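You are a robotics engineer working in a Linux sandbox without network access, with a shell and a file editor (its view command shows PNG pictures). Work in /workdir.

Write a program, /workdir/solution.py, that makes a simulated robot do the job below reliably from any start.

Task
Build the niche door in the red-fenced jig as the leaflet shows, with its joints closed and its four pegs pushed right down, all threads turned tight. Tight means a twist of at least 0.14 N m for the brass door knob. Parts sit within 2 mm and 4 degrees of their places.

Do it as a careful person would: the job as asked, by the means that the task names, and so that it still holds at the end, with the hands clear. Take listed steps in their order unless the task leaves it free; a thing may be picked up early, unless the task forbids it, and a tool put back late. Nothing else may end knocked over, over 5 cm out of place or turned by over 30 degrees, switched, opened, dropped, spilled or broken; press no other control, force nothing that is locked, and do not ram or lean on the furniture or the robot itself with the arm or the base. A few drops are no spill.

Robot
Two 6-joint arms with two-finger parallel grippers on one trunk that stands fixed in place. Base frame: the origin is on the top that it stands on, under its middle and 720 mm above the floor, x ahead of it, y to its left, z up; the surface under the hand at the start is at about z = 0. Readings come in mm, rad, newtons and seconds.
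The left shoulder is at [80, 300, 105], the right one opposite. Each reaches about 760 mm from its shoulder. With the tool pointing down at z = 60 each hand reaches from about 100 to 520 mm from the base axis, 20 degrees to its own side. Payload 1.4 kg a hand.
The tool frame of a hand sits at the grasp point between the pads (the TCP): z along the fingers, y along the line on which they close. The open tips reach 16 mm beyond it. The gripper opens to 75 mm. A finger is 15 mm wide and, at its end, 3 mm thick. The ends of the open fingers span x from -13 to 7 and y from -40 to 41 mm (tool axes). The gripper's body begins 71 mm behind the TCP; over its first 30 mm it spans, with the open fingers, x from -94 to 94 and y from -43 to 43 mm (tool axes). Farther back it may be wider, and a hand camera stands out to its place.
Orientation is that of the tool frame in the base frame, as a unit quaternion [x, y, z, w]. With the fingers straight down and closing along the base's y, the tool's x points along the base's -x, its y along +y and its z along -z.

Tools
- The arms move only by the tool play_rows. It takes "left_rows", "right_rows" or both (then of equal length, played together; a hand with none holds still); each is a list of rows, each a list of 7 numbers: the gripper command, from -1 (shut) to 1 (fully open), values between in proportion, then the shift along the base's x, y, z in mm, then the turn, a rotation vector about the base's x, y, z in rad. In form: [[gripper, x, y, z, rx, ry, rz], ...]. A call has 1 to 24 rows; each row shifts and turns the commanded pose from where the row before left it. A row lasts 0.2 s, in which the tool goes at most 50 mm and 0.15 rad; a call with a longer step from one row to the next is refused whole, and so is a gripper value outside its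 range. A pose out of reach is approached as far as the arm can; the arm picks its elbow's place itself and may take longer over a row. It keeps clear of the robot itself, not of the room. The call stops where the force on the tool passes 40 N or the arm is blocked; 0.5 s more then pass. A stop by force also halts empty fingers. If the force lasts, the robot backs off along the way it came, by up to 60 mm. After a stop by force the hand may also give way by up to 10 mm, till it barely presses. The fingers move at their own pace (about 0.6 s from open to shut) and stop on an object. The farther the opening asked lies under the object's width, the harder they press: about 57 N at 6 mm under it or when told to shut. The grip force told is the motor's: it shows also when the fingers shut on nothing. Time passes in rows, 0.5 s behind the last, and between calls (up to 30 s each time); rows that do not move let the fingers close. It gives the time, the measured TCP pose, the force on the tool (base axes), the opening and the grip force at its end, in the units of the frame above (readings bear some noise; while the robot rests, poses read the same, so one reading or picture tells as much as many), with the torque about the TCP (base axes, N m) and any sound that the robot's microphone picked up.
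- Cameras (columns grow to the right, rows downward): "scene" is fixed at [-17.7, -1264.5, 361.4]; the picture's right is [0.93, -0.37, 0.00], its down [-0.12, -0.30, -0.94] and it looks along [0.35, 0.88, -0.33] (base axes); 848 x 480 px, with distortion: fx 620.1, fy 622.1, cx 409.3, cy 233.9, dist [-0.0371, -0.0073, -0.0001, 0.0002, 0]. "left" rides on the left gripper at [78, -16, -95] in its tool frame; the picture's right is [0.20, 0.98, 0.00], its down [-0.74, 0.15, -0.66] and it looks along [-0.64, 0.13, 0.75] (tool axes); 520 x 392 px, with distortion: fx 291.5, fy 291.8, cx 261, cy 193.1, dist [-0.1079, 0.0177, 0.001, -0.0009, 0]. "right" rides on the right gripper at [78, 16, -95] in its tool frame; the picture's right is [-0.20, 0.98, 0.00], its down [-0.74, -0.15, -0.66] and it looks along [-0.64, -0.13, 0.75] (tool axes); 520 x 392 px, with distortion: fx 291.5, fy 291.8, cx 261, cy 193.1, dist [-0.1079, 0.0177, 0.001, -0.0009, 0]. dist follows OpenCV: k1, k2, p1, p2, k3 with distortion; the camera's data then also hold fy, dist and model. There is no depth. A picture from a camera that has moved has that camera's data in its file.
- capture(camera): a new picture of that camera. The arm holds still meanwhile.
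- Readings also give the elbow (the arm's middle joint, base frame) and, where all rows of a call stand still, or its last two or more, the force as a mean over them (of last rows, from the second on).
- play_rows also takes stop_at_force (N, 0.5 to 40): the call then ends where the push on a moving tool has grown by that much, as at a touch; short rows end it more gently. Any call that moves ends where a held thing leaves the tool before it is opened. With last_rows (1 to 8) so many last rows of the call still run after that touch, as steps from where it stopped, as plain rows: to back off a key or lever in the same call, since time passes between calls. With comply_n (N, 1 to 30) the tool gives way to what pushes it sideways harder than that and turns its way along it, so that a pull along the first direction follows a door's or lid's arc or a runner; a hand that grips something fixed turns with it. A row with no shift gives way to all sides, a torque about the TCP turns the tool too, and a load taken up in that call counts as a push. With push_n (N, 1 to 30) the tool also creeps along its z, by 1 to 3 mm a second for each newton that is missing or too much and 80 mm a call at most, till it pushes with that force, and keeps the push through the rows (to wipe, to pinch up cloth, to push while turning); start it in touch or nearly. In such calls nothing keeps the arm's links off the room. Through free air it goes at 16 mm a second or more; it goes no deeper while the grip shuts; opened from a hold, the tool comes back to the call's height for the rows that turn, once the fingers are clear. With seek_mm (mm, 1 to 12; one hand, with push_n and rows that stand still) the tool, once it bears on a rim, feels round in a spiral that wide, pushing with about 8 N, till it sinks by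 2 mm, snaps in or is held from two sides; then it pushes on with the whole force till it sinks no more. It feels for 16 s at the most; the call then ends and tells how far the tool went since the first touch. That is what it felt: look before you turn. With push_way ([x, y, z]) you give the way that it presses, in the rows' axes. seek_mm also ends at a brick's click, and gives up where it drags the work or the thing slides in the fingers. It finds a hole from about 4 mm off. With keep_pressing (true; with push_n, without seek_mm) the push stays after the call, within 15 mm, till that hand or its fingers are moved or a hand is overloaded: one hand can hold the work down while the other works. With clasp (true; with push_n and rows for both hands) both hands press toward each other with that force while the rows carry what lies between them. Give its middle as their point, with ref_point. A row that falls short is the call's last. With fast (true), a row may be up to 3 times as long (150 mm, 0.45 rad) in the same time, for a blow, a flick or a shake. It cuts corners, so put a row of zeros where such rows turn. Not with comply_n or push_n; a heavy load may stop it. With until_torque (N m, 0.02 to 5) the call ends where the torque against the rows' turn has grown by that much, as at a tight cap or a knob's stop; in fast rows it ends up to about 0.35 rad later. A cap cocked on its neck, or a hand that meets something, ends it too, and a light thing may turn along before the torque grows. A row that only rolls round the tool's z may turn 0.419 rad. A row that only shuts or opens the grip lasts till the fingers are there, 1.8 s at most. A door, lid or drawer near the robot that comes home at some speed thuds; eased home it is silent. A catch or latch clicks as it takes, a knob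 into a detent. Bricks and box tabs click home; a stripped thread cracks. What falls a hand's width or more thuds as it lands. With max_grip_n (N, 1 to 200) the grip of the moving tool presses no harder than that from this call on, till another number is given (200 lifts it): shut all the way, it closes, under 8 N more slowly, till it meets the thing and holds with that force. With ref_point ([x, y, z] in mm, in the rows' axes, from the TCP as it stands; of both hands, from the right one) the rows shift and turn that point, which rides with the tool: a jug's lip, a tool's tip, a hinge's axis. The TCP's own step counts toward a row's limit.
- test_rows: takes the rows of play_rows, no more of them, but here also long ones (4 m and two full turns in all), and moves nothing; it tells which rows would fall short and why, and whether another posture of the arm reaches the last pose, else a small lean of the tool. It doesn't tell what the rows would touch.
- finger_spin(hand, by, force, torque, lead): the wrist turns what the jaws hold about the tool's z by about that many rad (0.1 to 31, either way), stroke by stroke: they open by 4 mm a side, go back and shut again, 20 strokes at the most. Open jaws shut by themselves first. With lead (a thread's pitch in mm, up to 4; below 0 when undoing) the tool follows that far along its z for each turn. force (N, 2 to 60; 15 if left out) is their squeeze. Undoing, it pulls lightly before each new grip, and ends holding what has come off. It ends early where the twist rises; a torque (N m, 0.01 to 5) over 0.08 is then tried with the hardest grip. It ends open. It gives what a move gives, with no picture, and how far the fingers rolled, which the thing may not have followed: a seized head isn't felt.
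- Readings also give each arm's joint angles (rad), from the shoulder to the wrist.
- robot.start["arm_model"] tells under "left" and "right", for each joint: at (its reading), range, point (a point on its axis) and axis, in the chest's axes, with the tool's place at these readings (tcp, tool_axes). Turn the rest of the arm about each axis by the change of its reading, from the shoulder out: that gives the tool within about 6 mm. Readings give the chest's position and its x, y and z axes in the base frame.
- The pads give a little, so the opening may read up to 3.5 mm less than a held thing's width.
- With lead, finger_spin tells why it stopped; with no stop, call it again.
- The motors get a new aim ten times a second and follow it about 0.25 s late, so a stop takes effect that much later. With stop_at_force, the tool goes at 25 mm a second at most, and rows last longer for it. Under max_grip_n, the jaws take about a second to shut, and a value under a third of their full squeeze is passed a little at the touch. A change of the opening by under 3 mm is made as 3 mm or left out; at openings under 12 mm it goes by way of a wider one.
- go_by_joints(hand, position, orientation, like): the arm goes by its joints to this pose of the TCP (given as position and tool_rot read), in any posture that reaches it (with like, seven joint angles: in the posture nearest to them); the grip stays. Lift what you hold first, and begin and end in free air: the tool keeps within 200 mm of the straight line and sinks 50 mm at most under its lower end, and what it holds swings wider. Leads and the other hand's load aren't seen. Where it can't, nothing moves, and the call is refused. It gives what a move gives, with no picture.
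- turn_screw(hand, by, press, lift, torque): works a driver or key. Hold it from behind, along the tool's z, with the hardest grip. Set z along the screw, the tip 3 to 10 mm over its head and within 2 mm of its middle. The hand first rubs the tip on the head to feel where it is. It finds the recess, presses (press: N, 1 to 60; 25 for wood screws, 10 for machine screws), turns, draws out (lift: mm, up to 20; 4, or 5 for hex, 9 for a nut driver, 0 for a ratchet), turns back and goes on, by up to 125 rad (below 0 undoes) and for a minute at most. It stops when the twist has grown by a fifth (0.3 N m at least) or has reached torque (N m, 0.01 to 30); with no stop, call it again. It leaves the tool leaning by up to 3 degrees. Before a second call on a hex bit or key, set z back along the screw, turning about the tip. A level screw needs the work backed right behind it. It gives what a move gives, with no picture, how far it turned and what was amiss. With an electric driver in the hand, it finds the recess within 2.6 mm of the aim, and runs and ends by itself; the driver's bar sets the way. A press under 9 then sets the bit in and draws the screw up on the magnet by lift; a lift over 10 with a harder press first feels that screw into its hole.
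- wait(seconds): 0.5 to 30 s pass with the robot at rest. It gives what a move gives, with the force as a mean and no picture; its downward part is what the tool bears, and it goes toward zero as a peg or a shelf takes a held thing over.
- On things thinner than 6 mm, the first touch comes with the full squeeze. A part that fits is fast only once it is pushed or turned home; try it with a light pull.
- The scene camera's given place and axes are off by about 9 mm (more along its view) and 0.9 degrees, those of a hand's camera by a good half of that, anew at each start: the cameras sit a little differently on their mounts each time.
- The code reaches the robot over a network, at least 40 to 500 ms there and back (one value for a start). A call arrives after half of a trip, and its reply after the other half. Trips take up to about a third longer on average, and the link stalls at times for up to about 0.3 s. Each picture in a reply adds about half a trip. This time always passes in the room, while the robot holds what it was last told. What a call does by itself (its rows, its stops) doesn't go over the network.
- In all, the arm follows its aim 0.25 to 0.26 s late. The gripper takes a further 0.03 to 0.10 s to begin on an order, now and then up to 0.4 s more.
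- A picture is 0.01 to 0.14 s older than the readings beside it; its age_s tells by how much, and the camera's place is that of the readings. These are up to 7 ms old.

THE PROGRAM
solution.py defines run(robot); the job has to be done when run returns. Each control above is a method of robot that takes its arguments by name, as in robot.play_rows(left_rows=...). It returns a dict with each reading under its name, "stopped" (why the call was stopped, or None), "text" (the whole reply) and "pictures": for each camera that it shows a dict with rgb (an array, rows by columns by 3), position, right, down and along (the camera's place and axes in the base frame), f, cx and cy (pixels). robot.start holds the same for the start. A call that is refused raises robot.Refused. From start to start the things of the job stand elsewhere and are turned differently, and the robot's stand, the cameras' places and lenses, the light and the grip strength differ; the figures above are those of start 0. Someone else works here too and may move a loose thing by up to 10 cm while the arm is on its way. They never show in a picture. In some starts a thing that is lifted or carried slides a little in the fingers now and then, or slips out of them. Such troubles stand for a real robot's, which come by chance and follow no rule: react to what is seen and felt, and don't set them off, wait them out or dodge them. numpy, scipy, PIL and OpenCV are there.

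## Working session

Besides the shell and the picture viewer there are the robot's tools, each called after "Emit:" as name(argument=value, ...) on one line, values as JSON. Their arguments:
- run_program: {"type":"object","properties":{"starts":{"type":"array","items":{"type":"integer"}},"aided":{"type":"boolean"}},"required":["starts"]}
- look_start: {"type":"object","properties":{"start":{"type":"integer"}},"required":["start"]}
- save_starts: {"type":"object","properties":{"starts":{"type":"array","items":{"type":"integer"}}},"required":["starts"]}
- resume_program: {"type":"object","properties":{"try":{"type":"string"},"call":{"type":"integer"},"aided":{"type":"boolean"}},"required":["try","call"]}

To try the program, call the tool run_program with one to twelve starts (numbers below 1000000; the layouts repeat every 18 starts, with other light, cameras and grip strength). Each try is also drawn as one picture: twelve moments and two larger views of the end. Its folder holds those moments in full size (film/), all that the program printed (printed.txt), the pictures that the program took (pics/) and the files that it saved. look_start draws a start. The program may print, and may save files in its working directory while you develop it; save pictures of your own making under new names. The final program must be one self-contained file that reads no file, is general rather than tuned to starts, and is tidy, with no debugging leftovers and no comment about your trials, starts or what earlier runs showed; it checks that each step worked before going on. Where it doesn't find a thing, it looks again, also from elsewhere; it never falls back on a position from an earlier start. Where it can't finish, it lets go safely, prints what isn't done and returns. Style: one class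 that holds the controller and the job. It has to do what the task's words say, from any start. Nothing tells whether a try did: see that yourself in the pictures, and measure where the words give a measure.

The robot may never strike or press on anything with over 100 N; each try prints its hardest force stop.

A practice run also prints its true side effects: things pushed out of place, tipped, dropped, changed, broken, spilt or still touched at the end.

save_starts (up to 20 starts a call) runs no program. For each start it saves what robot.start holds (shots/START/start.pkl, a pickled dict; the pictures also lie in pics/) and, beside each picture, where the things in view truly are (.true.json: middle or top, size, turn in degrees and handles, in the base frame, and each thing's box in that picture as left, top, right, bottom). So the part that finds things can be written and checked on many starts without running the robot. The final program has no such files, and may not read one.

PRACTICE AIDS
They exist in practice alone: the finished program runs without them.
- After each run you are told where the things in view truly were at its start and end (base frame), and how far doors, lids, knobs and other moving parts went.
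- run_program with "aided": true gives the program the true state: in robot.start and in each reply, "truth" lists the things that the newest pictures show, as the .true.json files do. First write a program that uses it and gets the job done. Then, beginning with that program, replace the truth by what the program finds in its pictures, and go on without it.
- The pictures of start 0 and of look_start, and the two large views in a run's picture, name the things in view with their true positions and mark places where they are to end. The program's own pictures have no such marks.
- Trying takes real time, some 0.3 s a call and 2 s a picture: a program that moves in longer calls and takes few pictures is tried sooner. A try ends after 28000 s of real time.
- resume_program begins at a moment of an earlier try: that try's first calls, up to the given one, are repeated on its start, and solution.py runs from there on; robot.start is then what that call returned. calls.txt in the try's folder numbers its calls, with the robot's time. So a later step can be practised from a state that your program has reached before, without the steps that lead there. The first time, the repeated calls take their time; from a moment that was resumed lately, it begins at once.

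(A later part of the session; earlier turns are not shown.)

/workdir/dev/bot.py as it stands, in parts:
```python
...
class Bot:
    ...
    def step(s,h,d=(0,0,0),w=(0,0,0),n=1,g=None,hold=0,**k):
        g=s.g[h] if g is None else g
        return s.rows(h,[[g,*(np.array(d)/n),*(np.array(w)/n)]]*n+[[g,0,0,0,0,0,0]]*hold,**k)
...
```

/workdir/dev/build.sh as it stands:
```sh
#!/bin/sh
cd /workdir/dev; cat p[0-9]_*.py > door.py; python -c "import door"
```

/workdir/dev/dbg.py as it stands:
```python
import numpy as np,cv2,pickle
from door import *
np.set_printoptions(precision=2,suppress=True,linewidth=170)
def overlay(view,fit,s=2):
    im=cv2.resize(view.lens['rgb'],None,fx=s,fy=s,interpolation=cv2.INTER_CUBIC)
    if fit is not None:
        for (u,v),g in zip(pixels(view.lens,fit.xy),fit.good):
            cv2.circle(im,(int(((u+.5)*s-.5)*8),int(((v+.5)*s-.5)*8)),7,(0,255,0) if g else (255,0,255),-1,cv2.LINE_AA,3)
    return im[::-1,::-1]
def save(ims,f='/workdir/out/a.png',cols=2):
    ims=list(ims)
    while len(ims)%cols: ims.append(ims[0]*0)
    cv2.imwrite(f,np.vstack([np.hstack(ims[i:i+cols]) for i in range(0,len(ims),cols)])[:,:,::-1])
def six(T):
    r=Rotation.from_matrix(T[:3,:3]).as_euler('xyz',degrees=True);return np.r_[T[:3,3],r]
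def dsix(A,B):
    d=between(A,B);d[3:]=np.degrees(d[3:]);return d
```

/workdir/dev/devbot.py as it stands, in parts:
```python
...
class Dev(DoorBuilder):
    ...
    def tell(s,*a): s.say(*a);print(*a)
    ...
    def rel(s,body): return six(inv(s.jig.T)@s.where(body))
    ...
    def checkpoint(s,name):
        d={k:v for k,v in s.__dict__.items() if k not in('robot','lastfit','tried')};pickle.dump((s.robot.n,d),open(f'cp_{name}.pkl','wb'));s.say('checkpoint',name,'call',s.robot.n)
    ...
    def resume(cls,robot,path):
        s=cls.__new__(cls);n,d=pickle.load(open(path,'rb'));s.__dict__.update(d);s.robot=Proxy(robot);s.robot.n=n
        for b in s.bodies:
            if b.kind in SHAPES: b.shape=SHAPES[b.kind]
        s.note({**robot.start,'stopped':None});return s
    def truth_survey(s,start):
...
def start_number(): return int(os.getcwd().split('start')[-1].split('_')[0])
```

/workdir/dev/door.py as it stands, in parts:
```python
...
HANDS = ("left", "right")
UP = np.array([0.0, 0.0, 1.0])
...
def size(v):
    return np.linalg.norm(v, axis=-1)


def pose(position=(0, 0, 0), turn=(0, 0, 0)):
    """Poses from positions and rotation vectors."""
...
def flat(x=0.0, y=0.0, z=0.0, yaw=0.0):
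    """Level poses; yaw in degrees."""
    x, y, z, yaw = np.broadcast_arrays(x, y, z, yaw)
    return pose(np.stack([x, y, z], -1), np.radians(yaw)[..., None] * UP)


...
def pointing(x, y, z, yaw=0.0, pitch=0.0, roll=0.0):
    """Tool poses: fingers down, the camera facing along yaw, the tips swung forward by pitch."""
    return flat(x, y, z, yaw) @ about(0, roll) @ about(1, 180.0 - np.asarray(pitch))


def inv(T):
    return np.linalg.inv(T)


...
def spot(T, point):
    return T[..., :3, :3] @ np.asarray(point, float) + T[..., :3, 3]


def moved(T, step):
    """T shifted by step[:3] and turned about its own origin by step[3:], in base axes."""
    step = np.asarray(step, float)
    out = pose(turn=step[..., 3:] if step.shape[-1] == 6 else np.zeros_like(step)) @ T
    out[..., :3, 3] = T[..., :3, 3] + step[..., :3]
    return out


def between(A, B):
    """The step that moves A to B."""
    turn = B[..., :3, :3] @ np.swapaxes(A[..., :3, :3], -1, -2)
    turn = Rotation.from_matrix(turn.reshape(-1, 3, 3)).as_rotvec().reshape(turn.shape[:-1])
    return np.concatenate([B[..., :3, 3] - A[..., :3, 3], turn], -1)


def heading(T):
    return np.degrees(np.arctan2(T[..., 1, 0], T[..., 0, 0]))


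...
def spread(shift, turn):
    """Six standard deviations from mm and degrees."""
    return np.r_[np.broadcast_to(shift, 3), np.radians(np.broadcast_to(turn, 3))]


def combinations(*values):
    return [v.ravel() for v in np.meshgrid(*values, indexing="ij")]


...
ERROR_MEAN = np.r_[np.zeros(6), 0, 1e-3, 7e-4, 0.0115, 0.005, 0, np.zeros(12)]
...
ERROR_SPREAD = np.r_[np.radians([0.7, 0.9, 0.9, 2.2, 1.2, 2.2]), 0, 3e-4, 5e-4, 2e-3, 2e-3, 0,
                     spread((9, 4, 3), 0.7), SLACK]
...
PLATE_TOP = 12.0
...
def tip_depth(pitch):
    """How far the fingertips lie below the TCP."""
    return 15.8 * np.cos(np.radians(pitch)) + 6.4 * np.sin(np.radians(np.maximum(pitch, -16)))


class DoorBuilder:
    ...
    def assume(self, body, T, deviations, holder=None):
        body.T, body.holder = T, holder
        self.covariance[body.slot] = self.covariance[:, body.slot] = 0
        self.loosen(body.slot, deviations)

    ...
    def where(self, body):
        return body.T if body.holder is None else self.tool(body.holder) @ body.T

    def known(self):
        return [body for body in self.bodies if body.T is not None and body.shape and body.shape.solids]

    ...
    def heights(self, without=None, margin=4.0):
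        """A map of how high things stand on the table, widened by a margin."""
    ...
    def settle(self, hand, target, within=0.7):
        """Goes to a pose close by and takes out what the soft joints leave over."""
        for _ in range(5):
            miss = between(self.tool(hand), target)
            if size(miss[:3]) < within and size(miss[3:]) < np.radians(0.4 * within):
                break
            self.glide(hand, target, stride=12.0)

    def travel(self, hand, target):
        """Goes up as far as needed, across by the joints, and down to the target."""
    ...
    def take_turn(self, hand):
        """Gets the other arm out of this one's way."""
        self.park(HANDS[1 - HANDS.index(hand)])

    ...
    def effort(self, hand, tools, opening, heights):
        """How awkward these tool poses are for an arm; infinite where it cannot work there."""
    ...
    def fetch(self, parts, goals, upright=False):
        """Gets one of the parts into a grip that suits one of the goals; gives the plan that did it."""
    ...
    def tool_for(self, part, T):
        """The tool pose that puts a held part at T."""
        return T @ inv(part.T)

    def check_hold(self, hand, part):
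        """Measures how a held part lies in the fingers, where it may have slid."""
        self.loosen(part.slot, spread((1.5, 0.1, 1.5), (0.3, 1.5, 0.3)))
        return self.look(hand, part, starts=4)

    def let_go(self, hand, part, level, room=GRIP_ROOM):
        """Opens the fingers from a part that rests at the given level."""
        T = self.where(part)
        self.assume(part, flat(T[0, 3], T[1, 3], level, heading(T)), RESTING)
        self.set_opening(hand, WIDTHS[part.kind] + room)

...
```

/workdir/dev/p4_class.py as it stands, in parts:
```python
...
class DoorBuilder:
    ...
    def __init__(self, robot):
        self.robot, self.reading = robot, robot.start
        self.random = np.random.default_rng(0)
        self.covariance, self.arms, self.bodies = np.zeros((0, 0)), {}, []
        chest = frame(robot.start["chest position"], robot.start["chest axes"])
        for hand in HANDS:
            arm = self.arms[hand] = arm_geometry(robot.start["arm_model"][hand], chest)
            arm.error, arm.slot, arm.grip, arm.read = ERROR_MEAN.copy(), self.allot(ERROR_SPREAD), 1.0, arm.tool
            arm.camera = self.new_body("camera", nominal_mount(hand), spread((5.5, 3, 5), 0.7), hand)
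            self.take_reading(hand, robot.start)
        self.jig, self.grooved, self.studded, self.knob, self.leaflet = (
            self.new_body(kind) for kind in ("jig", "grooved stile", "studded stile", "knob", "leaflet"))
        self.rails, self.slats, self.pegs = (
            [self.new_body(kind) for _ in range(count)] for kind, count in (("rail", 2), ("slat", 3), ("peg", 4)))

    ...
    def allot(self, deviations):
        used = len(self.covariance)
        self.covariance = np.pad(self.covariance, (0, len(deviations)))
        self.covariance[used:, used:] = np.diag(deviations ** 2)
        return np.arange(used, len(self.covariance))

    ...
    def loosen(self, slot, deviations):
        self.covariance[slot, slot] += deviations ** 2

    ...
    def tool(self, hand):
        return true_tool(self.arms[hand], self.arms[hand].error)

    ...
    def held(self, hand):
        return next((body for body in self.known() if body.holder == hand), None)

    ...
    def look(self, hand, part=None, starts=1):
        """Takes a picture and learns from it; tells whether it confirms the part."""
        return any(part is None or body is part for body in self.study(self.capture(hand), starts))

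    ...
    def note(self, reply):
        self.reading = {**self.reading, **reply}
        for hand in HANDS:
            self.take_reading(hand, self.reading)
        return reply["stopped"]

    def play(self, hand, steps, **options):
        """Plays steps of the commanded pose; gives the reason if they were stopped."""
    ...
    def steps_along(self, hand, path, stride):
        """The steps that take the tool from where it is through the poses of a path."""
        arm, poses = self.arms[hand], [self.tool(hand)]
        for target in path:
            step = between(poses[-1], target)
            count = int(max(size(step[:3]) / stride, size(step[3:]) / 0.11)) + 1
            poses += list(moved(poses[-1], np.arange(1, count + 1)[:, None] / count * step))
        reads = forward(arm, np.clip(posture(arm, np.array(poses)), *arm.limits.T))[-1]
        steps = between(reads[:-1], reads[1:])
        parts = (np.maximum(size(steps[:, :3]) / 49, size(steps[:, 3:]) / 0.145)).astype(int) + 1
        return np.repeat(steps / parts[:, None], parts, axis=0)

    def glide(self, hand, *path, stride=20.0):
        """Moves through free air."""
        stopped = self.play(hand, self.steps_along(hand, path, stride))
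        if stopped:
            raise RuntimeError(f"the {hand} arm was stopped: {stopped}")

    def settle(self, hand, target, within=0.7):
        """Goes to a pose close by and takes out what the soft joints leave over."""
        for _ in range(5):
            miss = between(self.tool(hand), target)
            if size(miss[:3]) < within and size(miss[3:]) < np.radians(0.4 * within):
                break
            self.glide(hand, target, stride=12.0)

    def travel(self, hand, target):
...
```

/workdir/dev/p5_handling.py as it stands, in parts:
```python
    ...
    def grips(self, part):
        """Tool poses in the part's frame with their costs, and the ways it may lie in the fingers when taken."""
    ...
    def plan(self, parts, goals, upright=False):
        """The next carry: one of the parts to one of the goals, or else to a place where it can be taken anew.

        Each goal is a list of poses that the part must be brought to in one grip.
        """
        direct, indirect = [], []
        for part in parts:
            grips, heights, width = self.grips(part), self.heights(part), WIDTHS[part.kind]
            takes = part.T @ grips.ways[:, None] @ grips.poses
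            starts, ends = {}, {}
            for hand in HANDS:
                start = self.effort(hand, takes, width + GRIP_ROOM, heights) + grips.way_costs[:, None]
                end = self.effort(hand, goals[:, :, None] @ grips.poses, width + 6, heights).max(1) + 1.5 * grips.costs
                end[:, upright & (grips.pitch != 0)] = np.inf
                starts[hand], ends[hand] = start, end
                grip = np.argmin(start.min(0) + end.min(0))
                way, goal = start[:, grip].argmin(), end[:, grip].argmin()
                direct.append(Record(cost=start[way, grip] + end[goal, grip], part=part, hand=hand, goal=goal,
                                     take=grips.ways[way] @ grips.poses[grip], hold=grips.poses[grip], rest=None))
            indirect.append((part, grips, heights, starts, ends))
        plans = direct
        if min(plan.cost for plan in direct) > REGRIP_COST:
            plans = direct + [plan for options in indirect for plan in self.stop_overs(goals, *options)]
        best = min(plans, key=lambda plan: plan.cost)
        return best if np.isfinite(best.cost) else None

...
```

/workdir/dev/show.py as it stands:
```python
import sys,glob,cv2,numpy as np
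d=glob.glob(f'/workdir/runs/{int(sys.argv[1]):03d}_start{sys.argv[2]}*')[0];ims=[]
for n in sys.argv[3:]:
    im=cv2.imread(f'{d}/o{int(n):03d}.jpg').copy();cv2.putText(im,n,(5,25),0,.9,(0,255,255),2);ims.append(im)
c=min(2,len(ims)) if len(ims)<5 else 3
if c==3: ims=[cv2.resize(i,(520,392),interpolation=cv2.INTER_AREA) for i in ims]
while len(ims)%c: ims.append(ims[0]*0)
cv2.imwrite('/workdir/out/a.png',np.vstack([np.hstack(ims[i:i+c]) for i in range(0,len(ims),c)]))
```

```bash
cd /workdir/dev; python - <<'E'
s=open('p4_class.py').read()
s=s.replace('''arm.error, arm.slot, arm.grip, arm.read = ERROR_MEAN.copy(), self.allot(ERROR_SPREAD), 1.0, arm.tool
''','''arm.error, arm.slot = ERROR_MEAN.copy(), self.allot(ERROR_SPREAD)
            arm.grip, arm.read, arm.aim = 1.0, arm.tool, None
''')
s=s.replace('''        """The steps that take the tool from where it is through the poses of a path."""
        arm, poses = self.arms[hand], [self.tool(hand)]
''','''        """The steps that take the commanded pose through the poses of a path."""
        arm = self.arms[hand]
        poses = [self.tool(hand) if arm.aim is None else arm.aim]
''')
s=s.replace('''        stopped = self.play(hand, self.steps_along(hand, path, stride))
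        if stopped:
            raise RuntimeError(f"the {hand} arm was stopped: {stopped}")
''','''        self.press(hand, *path, stride=stride)
        self.arms[hand].aim = None

    def press(self, hand, *path, stride=5.0):
        """Commands a path that may lie beyond what the tool touches; the soft joints turn the rest into force."""
        stopped = self.play(hand, self.steps_along(hand, path, stride))
        self.arms[hand].aim = None if stopped else path[-1]
        if stopped:
            raise RuntimeError(f"the {hand} arm was stopped: {stopped}")
''')
open('p4_class.py','w').write(s)
s=open('devbot.py').read()
s=s.replace("        s.note({**robot.start","        for a in s.arms.values(): a.aim=getattr(a,'aim',None)\n        s.note({**robot.start")
open('devbot.py','w').write(s)
E
./build.sh; cd ..; cat > solution.py <<'E'
import sys
sys.path.insert(0,'/workdir/dev')
from devbot import *
def run(robot):
    b=Dev.resume(robot,'/workdir/runs/006_start0/cp_rail.pkl');h='right';part=b.held(h)
    G=lambda x,y,z:b.tool_for(part,b.jig.T@flat(102.5+x,-97.5+y,12+z,90))
    for dx in(-4,-3,-2,-1,0,3):
        b.glide(h,G(min(dx,-1),-42,3));b.look(h);b.press(h,G(min(dx,-1),-42,-8),G(dx,-36,-8),G(dx,-33,-8));a=b.rel(part)
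        b.press(h,G(dx,-24,-8),stride=3);c=b.rel(part);b.press(h,G(dx,-15,-8),stride=3)
        b.loosen(b.arms[h].slot[18:],spread(1,.7));b.loosen(b.grooved.slot,spread(1,.3));b.check_hold(h,part)
        print(dx,a[:2]-[102.5,-97.5],c[:2]-[102.5,-97.5],b.rel(part)-[102.5,-97.5,12,0,0,90],np.array(b.reading[h+'_ft_force']),b.rel(b.grooved)[:3])
        b.press(h,G(dx,-46,-5));b.glide(h,G(0,-44,4))
E
```

```text
(no output)
```

Emit:
resume_program(try="runs/006_start0", call=34)

```text
start 0: the program ran to its end; ended at 136 s after 48 calls; force stops 0; side effects: door rail is still touched; picture: runs/009_start0/film.png
truly, at the start (base frame, mm): studded door stile middle [337.0, -512.0, 15.0], turned -79.0 degrees; door rail middle [310.0, -600.0, 10.0], turned -2.0 degrees; door rail middle [280.0, -754.0, 10.0], turned -103.0 degrees; beadboard slat middle [243.0, -61.0, 8.0], turned -82.0 degrees; beadboard slat middle [284.0, 61.0, 8.0], turned -94.0 degrees; beadboard slat middle [192.0, 174.0, 8.0], turned 88.0 degrees; walnut peg middle [522.0, 174.0, 18.0], turned -54.0 degrees; walnut peg middle [383.0, -108.0, 18.0], turned -110.0 degrees; walnut peg middle [508.0, 61.0, 18.0], turned -119.0 degrees; walnut peg middle [516.0, -39.0, 18.0], turned 147.0 degrees; brass door knob middle [555.0, -568.0, 14.0], turned -93.0 degrees; grooved door stile middle [340.0, -167.0, 22.0], turned -90.0 degrees; leaflet middle [630.0, -311.0, 133.0], turned -94.0 degrees
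truly, at the end (base frame, mm): studded door stile middle [337.0, -512.0, 15.0], turned -79.0 degrees; door rail middle [444.0, -307.0, 24.0], turned 90.0 degrees; door rail middle [280.0, -754.0, 10.0], turned -103.0 degrees; beadboard slat middle [243.0, -61.0, 8.0], turned -82.0 degrees; beadboard slat middle [284.0, 61.0, 8.0], turned -94.0 degrees; beadboard slat middle [192.0, 174.0, 8.0], turned 88.0 degrees; walnut peg middle [522.0, 174.0, 18.0], turned -54.0 degrees; walnut peg middle [383.0, -108.0, 18.0], turned -110.0 degrees; walnut peg middle [508.0, 61.0, 18.0], turned -119.0 degrees; brass door knob middle [555.0, -568.0, 14.0], turned -93.0 degrees; grooved door stile middle [341.0, -207.0, 24.0], turned -91.0 degrees; leaflet middle [630.0, -311.0, 133.0], turned -94.0 degrees
-4 [ -2.63 -35.34] [ -2.72 -28.96] [ -3.05 -24.6    0.01  -0.81   0.42  -0.25] [-1.7 -2.7  1.4] [-0.09  0.37 11.89]
-3 [ -1.23 -32.32] [ -1.07 -23.71] [ -1.48 -14.31  -0.16  -0.8    0.02  -0.21] [-1.2 -0.9 -0.8] [-0.01 -0.8  10.34]
-2 [ -0.08 -39.21] [  0.09 -29.15] [  0.62 -23.42   0.37  -0.79   0.72   0.21] [-1.1 -1.3  0.1] [ 0.06 -0.94 10.27]
-1 [  0.11 -39.45] [ -0.01 -30.85] [  0.3  -24.05   0.34  -0.54   0.85  -0.52] [-1.4 -2.1  2. ] [ 0.07 -0.96 10.26]
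0 [ -0.03 -38.47] [  0.75 -31.78] [  0.34 -23.86   0.4   -0.53   0.91   0.15] [-1.2 -1.7 -0.1] [ 0.07 -0.97 10.26]
3 [  0.69 -39.22] [  0.83 -32.49] [  0.44 -24.15   0.48  -0.1    1.01  -0.41] [-1.4 -1.9  0.5] [ 0.06 -0.97 10.26]
```

```bash
cd /workdir/dev; cat > p6_job.py <<'E'

    # ---- sliding the boards together

    def door(self):
        """The door's frame: on the plate under the grooved stile's middle, with the jig's axes."""
        return self.grooved.T @ flat(yaw=180)

    def offset(self, part, place):
        """How far a part is from its place in the door: shift in the door's axes, then turn."""
        return between(place, inv(self.door()) @ self.where(part))

    def review(self, hand, part):
        """Looks at the door after it was touched, which may have shifted its parts and bent the arm."""
        for body in self.known():
            if (body.fitted or body is part) and not body.holder:
                self.loosen(body.slot, spread((0.7, 1.5, 0), (0, 0, 0.4)))
        if part.holder:
            self.loosen(self.arms[hand].slot[18:], spread(1.0, 0.6))
            return self.check_hold(hand, part)
        return self.look(hand, part, starts=4)

    def slide_in(self, parts, place, run, short):
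        """Lays one of the parts on the plate, run mm before its place, and slides it on to short mm before it."""
        plan = self.fetch(parts, np.array([[self.door() @ pose((0, -gap, 0)) @ place for gap in (run, short)]]))
        hand, part = plan.hand, plan.part

        def at(x, y, z, yaw=0.0):
            return self.tool_for(part, self.door() @ pose((x, y, z)) @ place @ flat(yaw=yaw))

        inward = -0.8 * np.sign(place[0, 3])
        self.travel(hand, at(inward, -run, 14))
        self.check_hold(hand, part)
        self.settle(hand, at(inward, -run, 4), within=1.2)
        self.look(hand)
        self.settle(hand, at(inward, -run, 3), within=1.0)
        self.press(hand, at(inward, -run, -6), at(0, 4 - run, -6), at(0, 6 - short, -6))
        for attempt in range(4):
            self.debug("slide", self.offset(part, place))
            reached = self.offset(part, place)[1]
            if reached > -short - 4:
                break
            sway = [at(side * (4 + attempt), reached + 10 + 4 * attempt, -7, side * turn)
                    for turn in (1.5, -1.5) for side in (1, -1)]
            self.press(hand, *sway, at(0, reached + 14, -7))
            if self.offset(part, place)[1] > reached + 4:
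                self.press(hand, at(0, 8 - short, -7))
        if short == 0:
            self.press(hand, at(0, 30, -14))
            self.debug("home", self.offset(part, place))
        self.press(hand, at(0, self.offset(part, place)[1] + 4, -3))
        self.let_go(hand, part, PLATE_TOP, room=8)
        self.glide(hand, moved(self.tool(hand), 30 * UP), stride=10.0)
        self.review(hand, part)
        self.debug("left at", self.offset(part, place))
        part.fitted = True
        return part

    def stance(self, points, yaws, heights):
        """The hand and the tool's axes that bring the shut fingertips most easily to all of these points."""
        yaw, pitch = combinations(yaws, [0, 10, 20, 28])
        axes = pointing(0, 0, 0, yaw, pitch) @ pose((0, 0, -9))
        axes[:, 2, 3] = tip_depth(pitch)
        tools = pose(points)[:, None] @ axes
        costs = np.array([self.effort(hand, tools, 0, heights).max(0) + pitch / 15 for hand in HANDS])
        if not np.isfinite(costs.min()):
            raise RuntimeError("a place on the door cannot be reached")
        hand, choice = np.unravel_index(costs.argmin(), costs.shape)
        return HANDS[hand], axes[choice]

    def push_home(self, part, place, back, push=35.0):
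        """Pushes a part toward the grooved stile with the shut fingertips, which stand back mm behind its middle."""
        door, gap = self.door(), self.offset(part, place)[1]
        tip = spot(door, place[:3, 3] + [0, -back, 4])
        ahead = door[:3, 1]
        hand, axes = self.stance([tip + (gap - 8) * ahead, tip - 4 * ahead], heading(door) + np.array([0, 180]),
                                 self.heights(part))
        self.take_turn(hand)
        self.arms[hand].grip = -0.97

        def at(y, z=0.0):
            return pose(tip + y * ahead + z * UP) @ axes

        self.travel(hand, at(gap - 9, 3))
        self.settle(hand, at(gap - 9), within=1.5)
        self.press(hand, at(4), at(push, -5))
        self.debug("pushed", between(at(0), self.tool(hand)))
        self.press(hand, at(-10))
        self.glide(hand, at(-12, 50))
        self.assume(part, door @ place, spread((1, 4, 0.1), (0.05, 0.05, 1)))
        self.review(hand, part)
        self.debug("pushed to", self.offset(part, place))

    def debug(self, what, step):
        self.tell(what, np.r_[step[:3], np.degrees(step[3:])])
E
./build.sh; cd ..; cat > solution.py <<'E'
import sys
sys.path.insert(0,'/workdir/dev')
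from devbot import *
def run(robot):
    b=Dev(robot);b.truth_survey(start_number());b.grooved.fitted=True
    loose=lambda L:[p for p in L if not p.fitted]
    for s in(1,-1): b.slide_in(loose(b.rails),flat(s*102.5,-97.7,0,90*s),42,0)
    b.checkpoint('rails')
    for k in range(3):
        place=flat(0,-44.3-49.3*k)
        p=b.slide_in(loose(b.slats),place,place[1,3]+172.9+27.5+10,16);b.push_home(p,place,27.5+3.5);b.checkpoint(f'slat{k}')
    place=flat(0,-195.4)
    p=b.slide_in([b.studded],place,42,13);b.checkpoint('stile0');b.push_home(p,place,22.5+3.5);b.checkpoint('stile')
    print(b.robot.n)
E
```

```text
(no output)
```

Emit:
run_program(starts=[0], aided=true)

```text
start 0: the program crashed; ended at 117 s after 61 calls; force stops 1, the hardest at 43 N; side effects: door rail is still touched; picture: runs/010_start0/film.png
truly, at the start (base frame, mm): studded door stile middle [337.0, -512.0, 15.0], turned -79.0 degrees; door rail middle [310.0, -600.0, 10.0], turned -2.0 degrees; door rail middle [280.0, -754.0, 10.0], turned -103.0 degrees; beadboard slat middle [243.0, -61.0, 8.0], turned -82.0 degrees; beadboard slat middle [284.0, 61.0, 8.0], turned -94.0 degrees; beadboard slat middle [192.0, 174.0, 8.0], turned 88.0 degrees; walnut peg middle [522.0, 174.0, 18.0], turned -54.0 degrees; walnut peg middle [383.0, -108.0, 18.0], turned -110.0 degrees; walnut peg middle [508.0, 61.0, 18.0], turned -119.0 degrees; walnut peg middle [516.0, -39.0, 18.0], turned 147.0 degrees; brass door knob middle [555.0, -568.0, 14.0], turned -93.0 degrees; grooved door stile middle [340.0, -167.0, 22.0], turned -90.0 degrees; leaflet middle [630.0, -311.0, 133.0], turned -94.0 degrees
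truly, at the end (base frame, mm): studded door stile middle [337.0, -512.0, 15.0], turned -79.0 degrees; door rail middle [441.0, -265.0, 22.0], turned 90.0 degrees; door rail middle [222.0, -306.0, 28.0], turned -89.0 degrees; beadboard slat middle [243.0, -61.0, 8.0], turned -82.0 degrees; beadboard slat middle [284.0, 61.0, 8.0], turned -94.0 degrees; beadboard slat middle [192.0, 174.0, 8.0], turned 88.0 degrees; walnut peg middle [522.0, 174.0, 18.0], turned -54.0 degrees; walnut peg middle [383.0, -108.0, 18.0], turned -110.0 degrees; walnut peg middle [508.0, 61.0, 18.0], turned -119.0 degrees; walnut peg middle [516.0, -39.0, 18.0], turned 147.0 degrees; brass door knob middle [555.0, -568.0, 14.0], turned -93.0 degrees; grooved door stile middle [339.0, -167.0, 22.0], turned -90.0 degrees; leaflet middle [630.0, -311.0, 133.0], turned -94.0 degrees
slide [-0.62 -2.41 -0.45 -2.18 -0.03  0.42]
home [-0.65  3.12 -0.63 -4.14  0.15 -0.19]
left at [-0.38  0.69 -0.04  0.   -0.    0.07]
Traceback (most recent call last):
  File "solution.py", line 7, in run
    for s in(1,-1): b.slide_in(loose(b.rails),flat(s*102.5,-97.7,0,90*s),42,0)
                    ~~~~~~~~~~^^^^^^^^^^^^^^^^^^^^^^^^^^^^^^^^^^^^^^^^^^^^^^^^
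  File "/workdir/dev/door.py", line 931, in slide_in
    self.press(hand, at(inward, -run, -6), at(0, 4 - run, -6), at(0, 6 - short, -6))
    ~~~~~~~~~~^^^^^^^^^^^^^^^^^^^^^^^^^^^^^^^^^^^^^^^^^^^^^^^^^^^^^^^^^^^^^^^^^^^^^^
  File "/workdir/dev/door.py", line 693, in press
    raise RuntimeError(f"the {hand} arm was stopped: {stopped}")
RuntimeError: the right arm was stopped: stopped in row 5 (right hand): the force on the tool passed its limit at 43 N (the readings are from after the stop); the commanded pose is now the measured one
```

```bash
cd /workdir; tail -32 runs/010_start0/log.txt | cut -c1-210; python dev/show.py 10 0 $(ls runs/010_start0/o*.jpg | tail -2 | sed 's/.*o0*\([0-9]*\).jpg/\1/')
```

```text
home [-0.65  3.12 -0.63 -4.14  0.15 -0.19]
#33 t74.7 r n6 g-1.00 d[ -0.23 -22.53  10.83   0.08   0.1   -0.  ]  -> [ 441.1 -264.9   37. ] F[1.7 1.5 2. ] w44.3 
#34 t75.8 r n1 g0.41 d[0. 0. 0. 0. 0. 0.]  -> [ 440.4 -261.5   35.2] F[ 0.2  0.1 -0.1] w53.3 
#35 t77.4 r n4 g0.41 d[-1.19 -2.6  32.1  -1.03  0.32 -0.06]  -> [ 441.8 -262.8   62.9] F[ 0.1 -0.5 -1.4] w53.3 
#36 look r dtool [-0.46 -0.05  0.05 -0.08 -0.09 -0.01] [('jig', 82, 0.83), ('groo', 166, 0.95), ('rail', 107, 0.99), ('slat', 130, 0.91), ('slat', 34, 0.71), ('slat', 22, 0.82), ('peg', 16, 1.0)]
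left at [-0.38  0.69 -0.04  0.   -0.    0.07]
plan rail [ 281.22 -754.14 -103.27] right cost 2.5 goal 0 rest None take [ -3.08   0.    25.74   0.   -20.     0.  ] 0.0 s
#37 t84.0 r n24 g0.73 d[ -11.07 -254.95   22.99   -8.06  -13.84  -99.79]  -> [ 430.5 -516.7   90.7] F[ 2.4 -1.3  0.6] w65.1 
#38 t89.2 r n22 g0.73 d[-143.22 -225.77  -22.38  -12.08  -15.85  -90.26]  -> [ 288.3 -742.1   61.3] F[ 2.1 -4.1  0.9] w65.1 
#39 look r dtool [ 0.19 -0.   -0.49  0.09 -0.04  0.01] [('rail', 145, 0.99)]
#40 t90.6 r n1 g0.73 d[-3.03 -1.3  -2.48 -0.76 -0.53 -0.11]  -> [ 286.2 -742.9   59.5] F[ 2.6 -3.7 -0.6] w65.1 
#41 t92.0 r n3 g0.73 d[ -0.96  -1.16 -26.68  -0.02   0.05  -0.  ]  -> [ 282.3 -746.5   34.2] F[ 1.4 -2.   0.7] w65.1 
#42 look r dtool [ 0.41 -0.02  0.12  0.   -0.05 -0.02] [('rail', 160, 0.97)]
#43 t93.3 r n1 g0.73 d[ 1.95  2.45 -5.53  0.26  0.2   0.25]  -> [ 283.4 -744.4   29.3] F[ 1.2 -1.4  0.4] w65.1 
#44 t94.4 r n1 g0.73 d[ 0.9   0.34 -0.64 -0.1   0.03  0.04]  -> [ 284.1 -743.6   28.4] F[-2.3  1.8 -0.4] w65.1 
#45 t96.0 r n1 g-1.00 d[0. 0. 0. 0. 0. 0.]  -> [ 284.3 -743.1   28.6] F[-0.3 -1.2  0.1] w44.3 
#46 t97.2 r n2 g-1.00 d[ 0.08  0.44 20.   -0.    0.    0.  ]  -> [ 284.2 -741.9   43.3] F[-0.8 -0.9 -0.8] w44.3 
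#47 t102.8 r n24 g-1.00 d[ 14.72 393.72  27.47  -0.01   0.2   10.76]  -> [ 302.2 -348.2   75.9] F[ 1.5 -0.3 -0.6] w44.3 
#48 t104.5 r n5 g-1.00 d[-61.07  42.84 -20.26  -1.64  -0.32   2.87]  -> [ 241.3 -306.1   57.7] F[ 1.2  0.  -0.1] w44.3 
#49 look r dtool [ 0.18 -0.29 -0.16  0.02  0.13 -0.14] [('jig', 55, 0.58), ('stud', 200, 0.99), ('rail', 116, 0.96)]
#50 t106.4 r n2 g-1.00 d[ -3.53  -0.45 -16.96   0.12  -0.21   0.23]  -> [ 235.6 -307.    43.4] F[1.2 0.8 3.7] w44.3 
#51 t107.3 r n1 g-1.00 d[ 2.21  0.4  -2.68  0.03  0.19  0.04]  -> [ 235.7 -306.6   43.4] F[-1.5  1.1  6.5] w44.3 
#52 t108.3 r n1 g-1.00 d[ 2.11  0.   -2.68  0.03  0.16 -0.12]  -> [ 236.4 -306.2   43.2] F[-1.3 -0.5  7.5] w44.3 
#53 t109.2 r n1 g-1.00 d[ 1.42 -0.41 -2.48  0.27 -0.79 -0.37]  -> [ 236.3 -306.8   43.1] F[-1.4  2.   9.1] w44.3 
#54 t110.2 r n1 g-1.00 d[ 1.53  0.18 -2.4   0.11 -0.44 -0.27]  -> [ 236.2 -306.3   43.1] F[-0.8  0.1 14.9] w44.3 
#55 look r dtool [0.07 0.29 0.09 0.09 0.09 0.07] [('jig', 73, 0.59), ('stud', 217, 0.99), ('rail', 116, 0.92)]
#56 t111.6 r n1 g-1.00 d[ 1.57 -0.61 -3.58  0.1  -0.66 -0.38]  -> [ 236.6 -307.    43.1] F[-1.1  2.  19.9] w44.3 
#57 t112.5 r n1 g-1.00 d[ 1.19  0.07 -3.57 -0.07 -0.27 -0.04]  -> [ 236.2 -306.9   42.1] F[-2.6  2.2 20.6] w44.3 
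#58 t113.5 r n1 g-1.00 d[ 1.6  -0.03 -2.58 -0.07 -0.61 -0.14]  -> [ 236.1 -307.    41.7] F[-1.6  1.7 24. ] w44.3 
#59 t114.5 r n1 g-1.00 d[ 1.69  0.09 -2.19  0.1  -0.29 -0.21]  -> [ 236.2 -307.1   41. ] F[-3.1  1.7 27.2] w44.3 
#60 t115.4 r n1 g-1.00 d[ 1.59  0.18 -1.46  0.02  0.14 -0.12]  -> [ 236.5 -307.1   40.6] F[-3.3  2.8 26.7] w44.3 
#61 t117.0 r n13 g-1.00 d[ 1.41 46.08 -9.6  -0.31 -0.54 -0.18]  -> [ 223.9 -308.1   42. ] F[-1.2  1.8  6.6] w44.6 stopped in row 5 (right hand): the force on the tool passed its limit at 43 N (the readings are 
```

View /workdir/runs/010_start0/film.png

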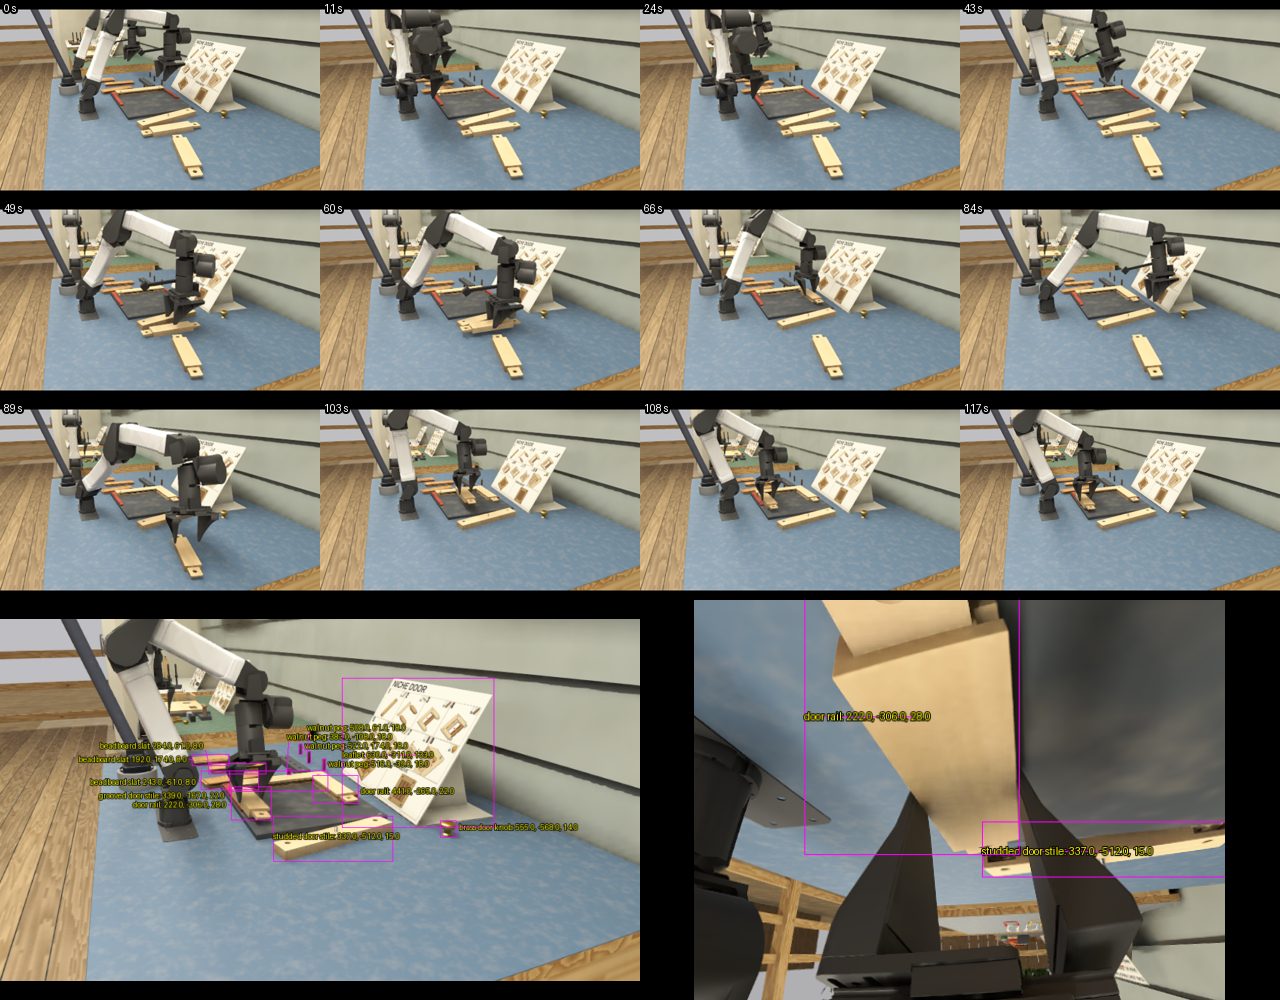

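```bash
cd /workdir/dev; python - <<'E'
s=open('p4_class.py').read()
s=s.replace('''        for _ in range(5):
            miss = between(self.tool(hand), target)
            if size(miss[:3]) < within and size(miss[3:]) < np.radians(0.4 * within):
                break
            self.glide(hand, target, stride=12.0)
''','''        for attempt in range(4):
            miss = between(self.tool(hand), target)
            if size(miss[:3]) < within and size(miss[3:]) < np.radians(0.4 * within):
                break
            self.glide(hand, moved(target, -0.25 * miss * (attempt > 0)), stride=12.0)
''')
s=s.replace("def settle(self, hand, target, within=0.7)","def settle(self, hand, target, within=1.0)")
open('p4_class.py','w').write(s)
s=open('p5_handling.py').read()
s=s.replace('''                end[:, upright & (grips.pitch != 0)] = np.inf
''','''                end[:, upright & (grips.pitch != 0)] = np.inf
                end += 1.5 * ((goals[:, None, -1] @ grips.poses)[..., 1, 0] > 0.7) * (part.kind == "rail")
''')
open('p5_handling.py','w').write(s)
s=open('p6_job.py').read()
a=s.index("        inward = ");b=s.index("        for attempt in range(4):")
s=s[:a]+'''        outward = np.sign(place[0, 3])
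        self.travel(hand, at(-4 * outward, -run, 14))
        self.check_hold(hand, part)
        self.settle(hand, at(-4 * outward, -run, 4), within=1.5)
        self.look(hand)
        self.settle(hand, at(-3.5 * outward, -run, 3))
        groove = [at(-3 * outward, -20, -6), at(5 * outward, -18, -6)] if outward else []
        self.press(hand, at(-3.5 * outward, -run, -6), *groove, at(0, 6 - short, -6))
'''+s[b:]
open('p6_job.py','w').write(s)
E
./build.sh
```

```text
(no output)
```

Emit:
run_program(starts=[0], aided=true)

```text
start 0: the program crashed; ended at 168 s after 84 calls; force stops 1, the hardest at 58 N; side effects: door slat is still touched; picture: runs/011_start0/film.png
truly, at the start (base frame, mm): studded door stile middle [337.0, -512.0, 15.0], turned -79.0 degrees; door rail middle [310.0, -600.0, 10.0], turned -2.0 degrees; door rail middle [280.0, -754.0, 10.0], turned -103.0 degrees; beadboard slat middle [243.0, -61.0, 8.0], turned -82.0 degrees; beadboard slat middle [284.0, 61.0, 8.0], turned -94.0 degrees; beadboard slat middle [192.0, 174.0, 8.0], turned 88.0 degrees; walnut peg middle [522.0, 174.0, 18.0], turned -54.0 degrees; walnut peg middle [383.0, -108.0, 18.0], turned -110.0 degrees; walnut peg middle [508.0, 61.0, 18.0], turned -119.0 degrees; walnut peg middle [516.0, -39.0, 18.0], turned 147.0 degrees; brass door knob middle [555.0, -568.0, 14.0], turned -93.0 degrees; grooved door stile middle [340.0, -167.0, 22.0], turned -90.0 degrees; leaflet middle [630.0, -311.0, 133.0], turned -94.0 degrees
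truly, at the end (base frame, mm): studded door stile middle [337.0, -512.0, 15.0], turned -79.0 degrees; door rail middle [443.0, -269.0, 28.0], turned 91.0 degrees; door rail middle [237.0, -270.0, 28.0], turned -90.0 degrees; beadboard slat middle [340.0, -294.0, 28.0], turned -88.0 degrees; beadboard slat middle [284.0, 61.0, 8.0], turned -94.0 degrees; beadboard slat middle [192.0, 174.0, 8.0], turned 88.0 degrees; walnut peg middle [522.0, 174.0, 18.0], turned -54.0 degrees; walnut peg middle [383.0, -108.0, 18.0], turned -110.0 degrees; walnut peg middle [516.0, -39.0, 18.0], turned 147.0 degrees; brass door knob middle [555.0, -568.0, 14.0], turned -93.0 degrees; grooved door stile middle [339.0, -171.0, 22.0], turned -90.0 degrees; leaflet middle [630.0, -311.0, 133.0], turned -94.0 degrees
slide [ -2.08 -22.     3.94  -4.95   0.65  -0.17]
slide [ 1.11 -0.58 -0.76 -2.59 -0.06  0.73]
home [ 0.52  3.29 -0.44 -4.65 -0.28  0.11]
left at [ 0.17  0.55 -0.03  0.   -0.    0.29]
slide [ -0.75 -25.44  -0.6   -7.57  -0.5   -1.41]
slide [ -0.51 -22.16  -1.22  -3.04  -0.14   0.63]
slide [-0.25 -1.29 -1.28 -2.38 -0.01  0.71]
home [-1.39 -0.16 -1.98 -7.36 -0.33  0.06]
left at [ 0.24 -0.57 -0.08  0.04 -0.01  0.05]
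Traceback (most recent call last):
  File "solution.py", line 11, in run
    p=b.slide_in(loose(b.slats),place,place[1,3]+172.9+27.5+10,16);b.push_home(p,place,27.5+3.5);b.checkpoint(f'slat{k}')
  File "/workdir/dev/door.py", line 933, in slide_in
    self.press(hand, at(-3.5 * outward, -run, -6), *groove, at(0, 6 - short, -6))
    ~~~~~~~~~~^^^^^^^^^^^^^^^^^^^^^^^^^^^^^^^^^^^^^^^^^^^^^^^^^^^^^^^^^^^^^^^^^^^
  File "/workdir/dev/door.py", line 693, in press
    raise RuntimeError(f"the {hand} arm was stopped: {stopped}")
RuntimeError: the right arm was stopped: stopped in row 6 (right hand): the force on the tool passed its limit at 58 N (the readings are from after the stop); the commanded pose is now the measured one
```

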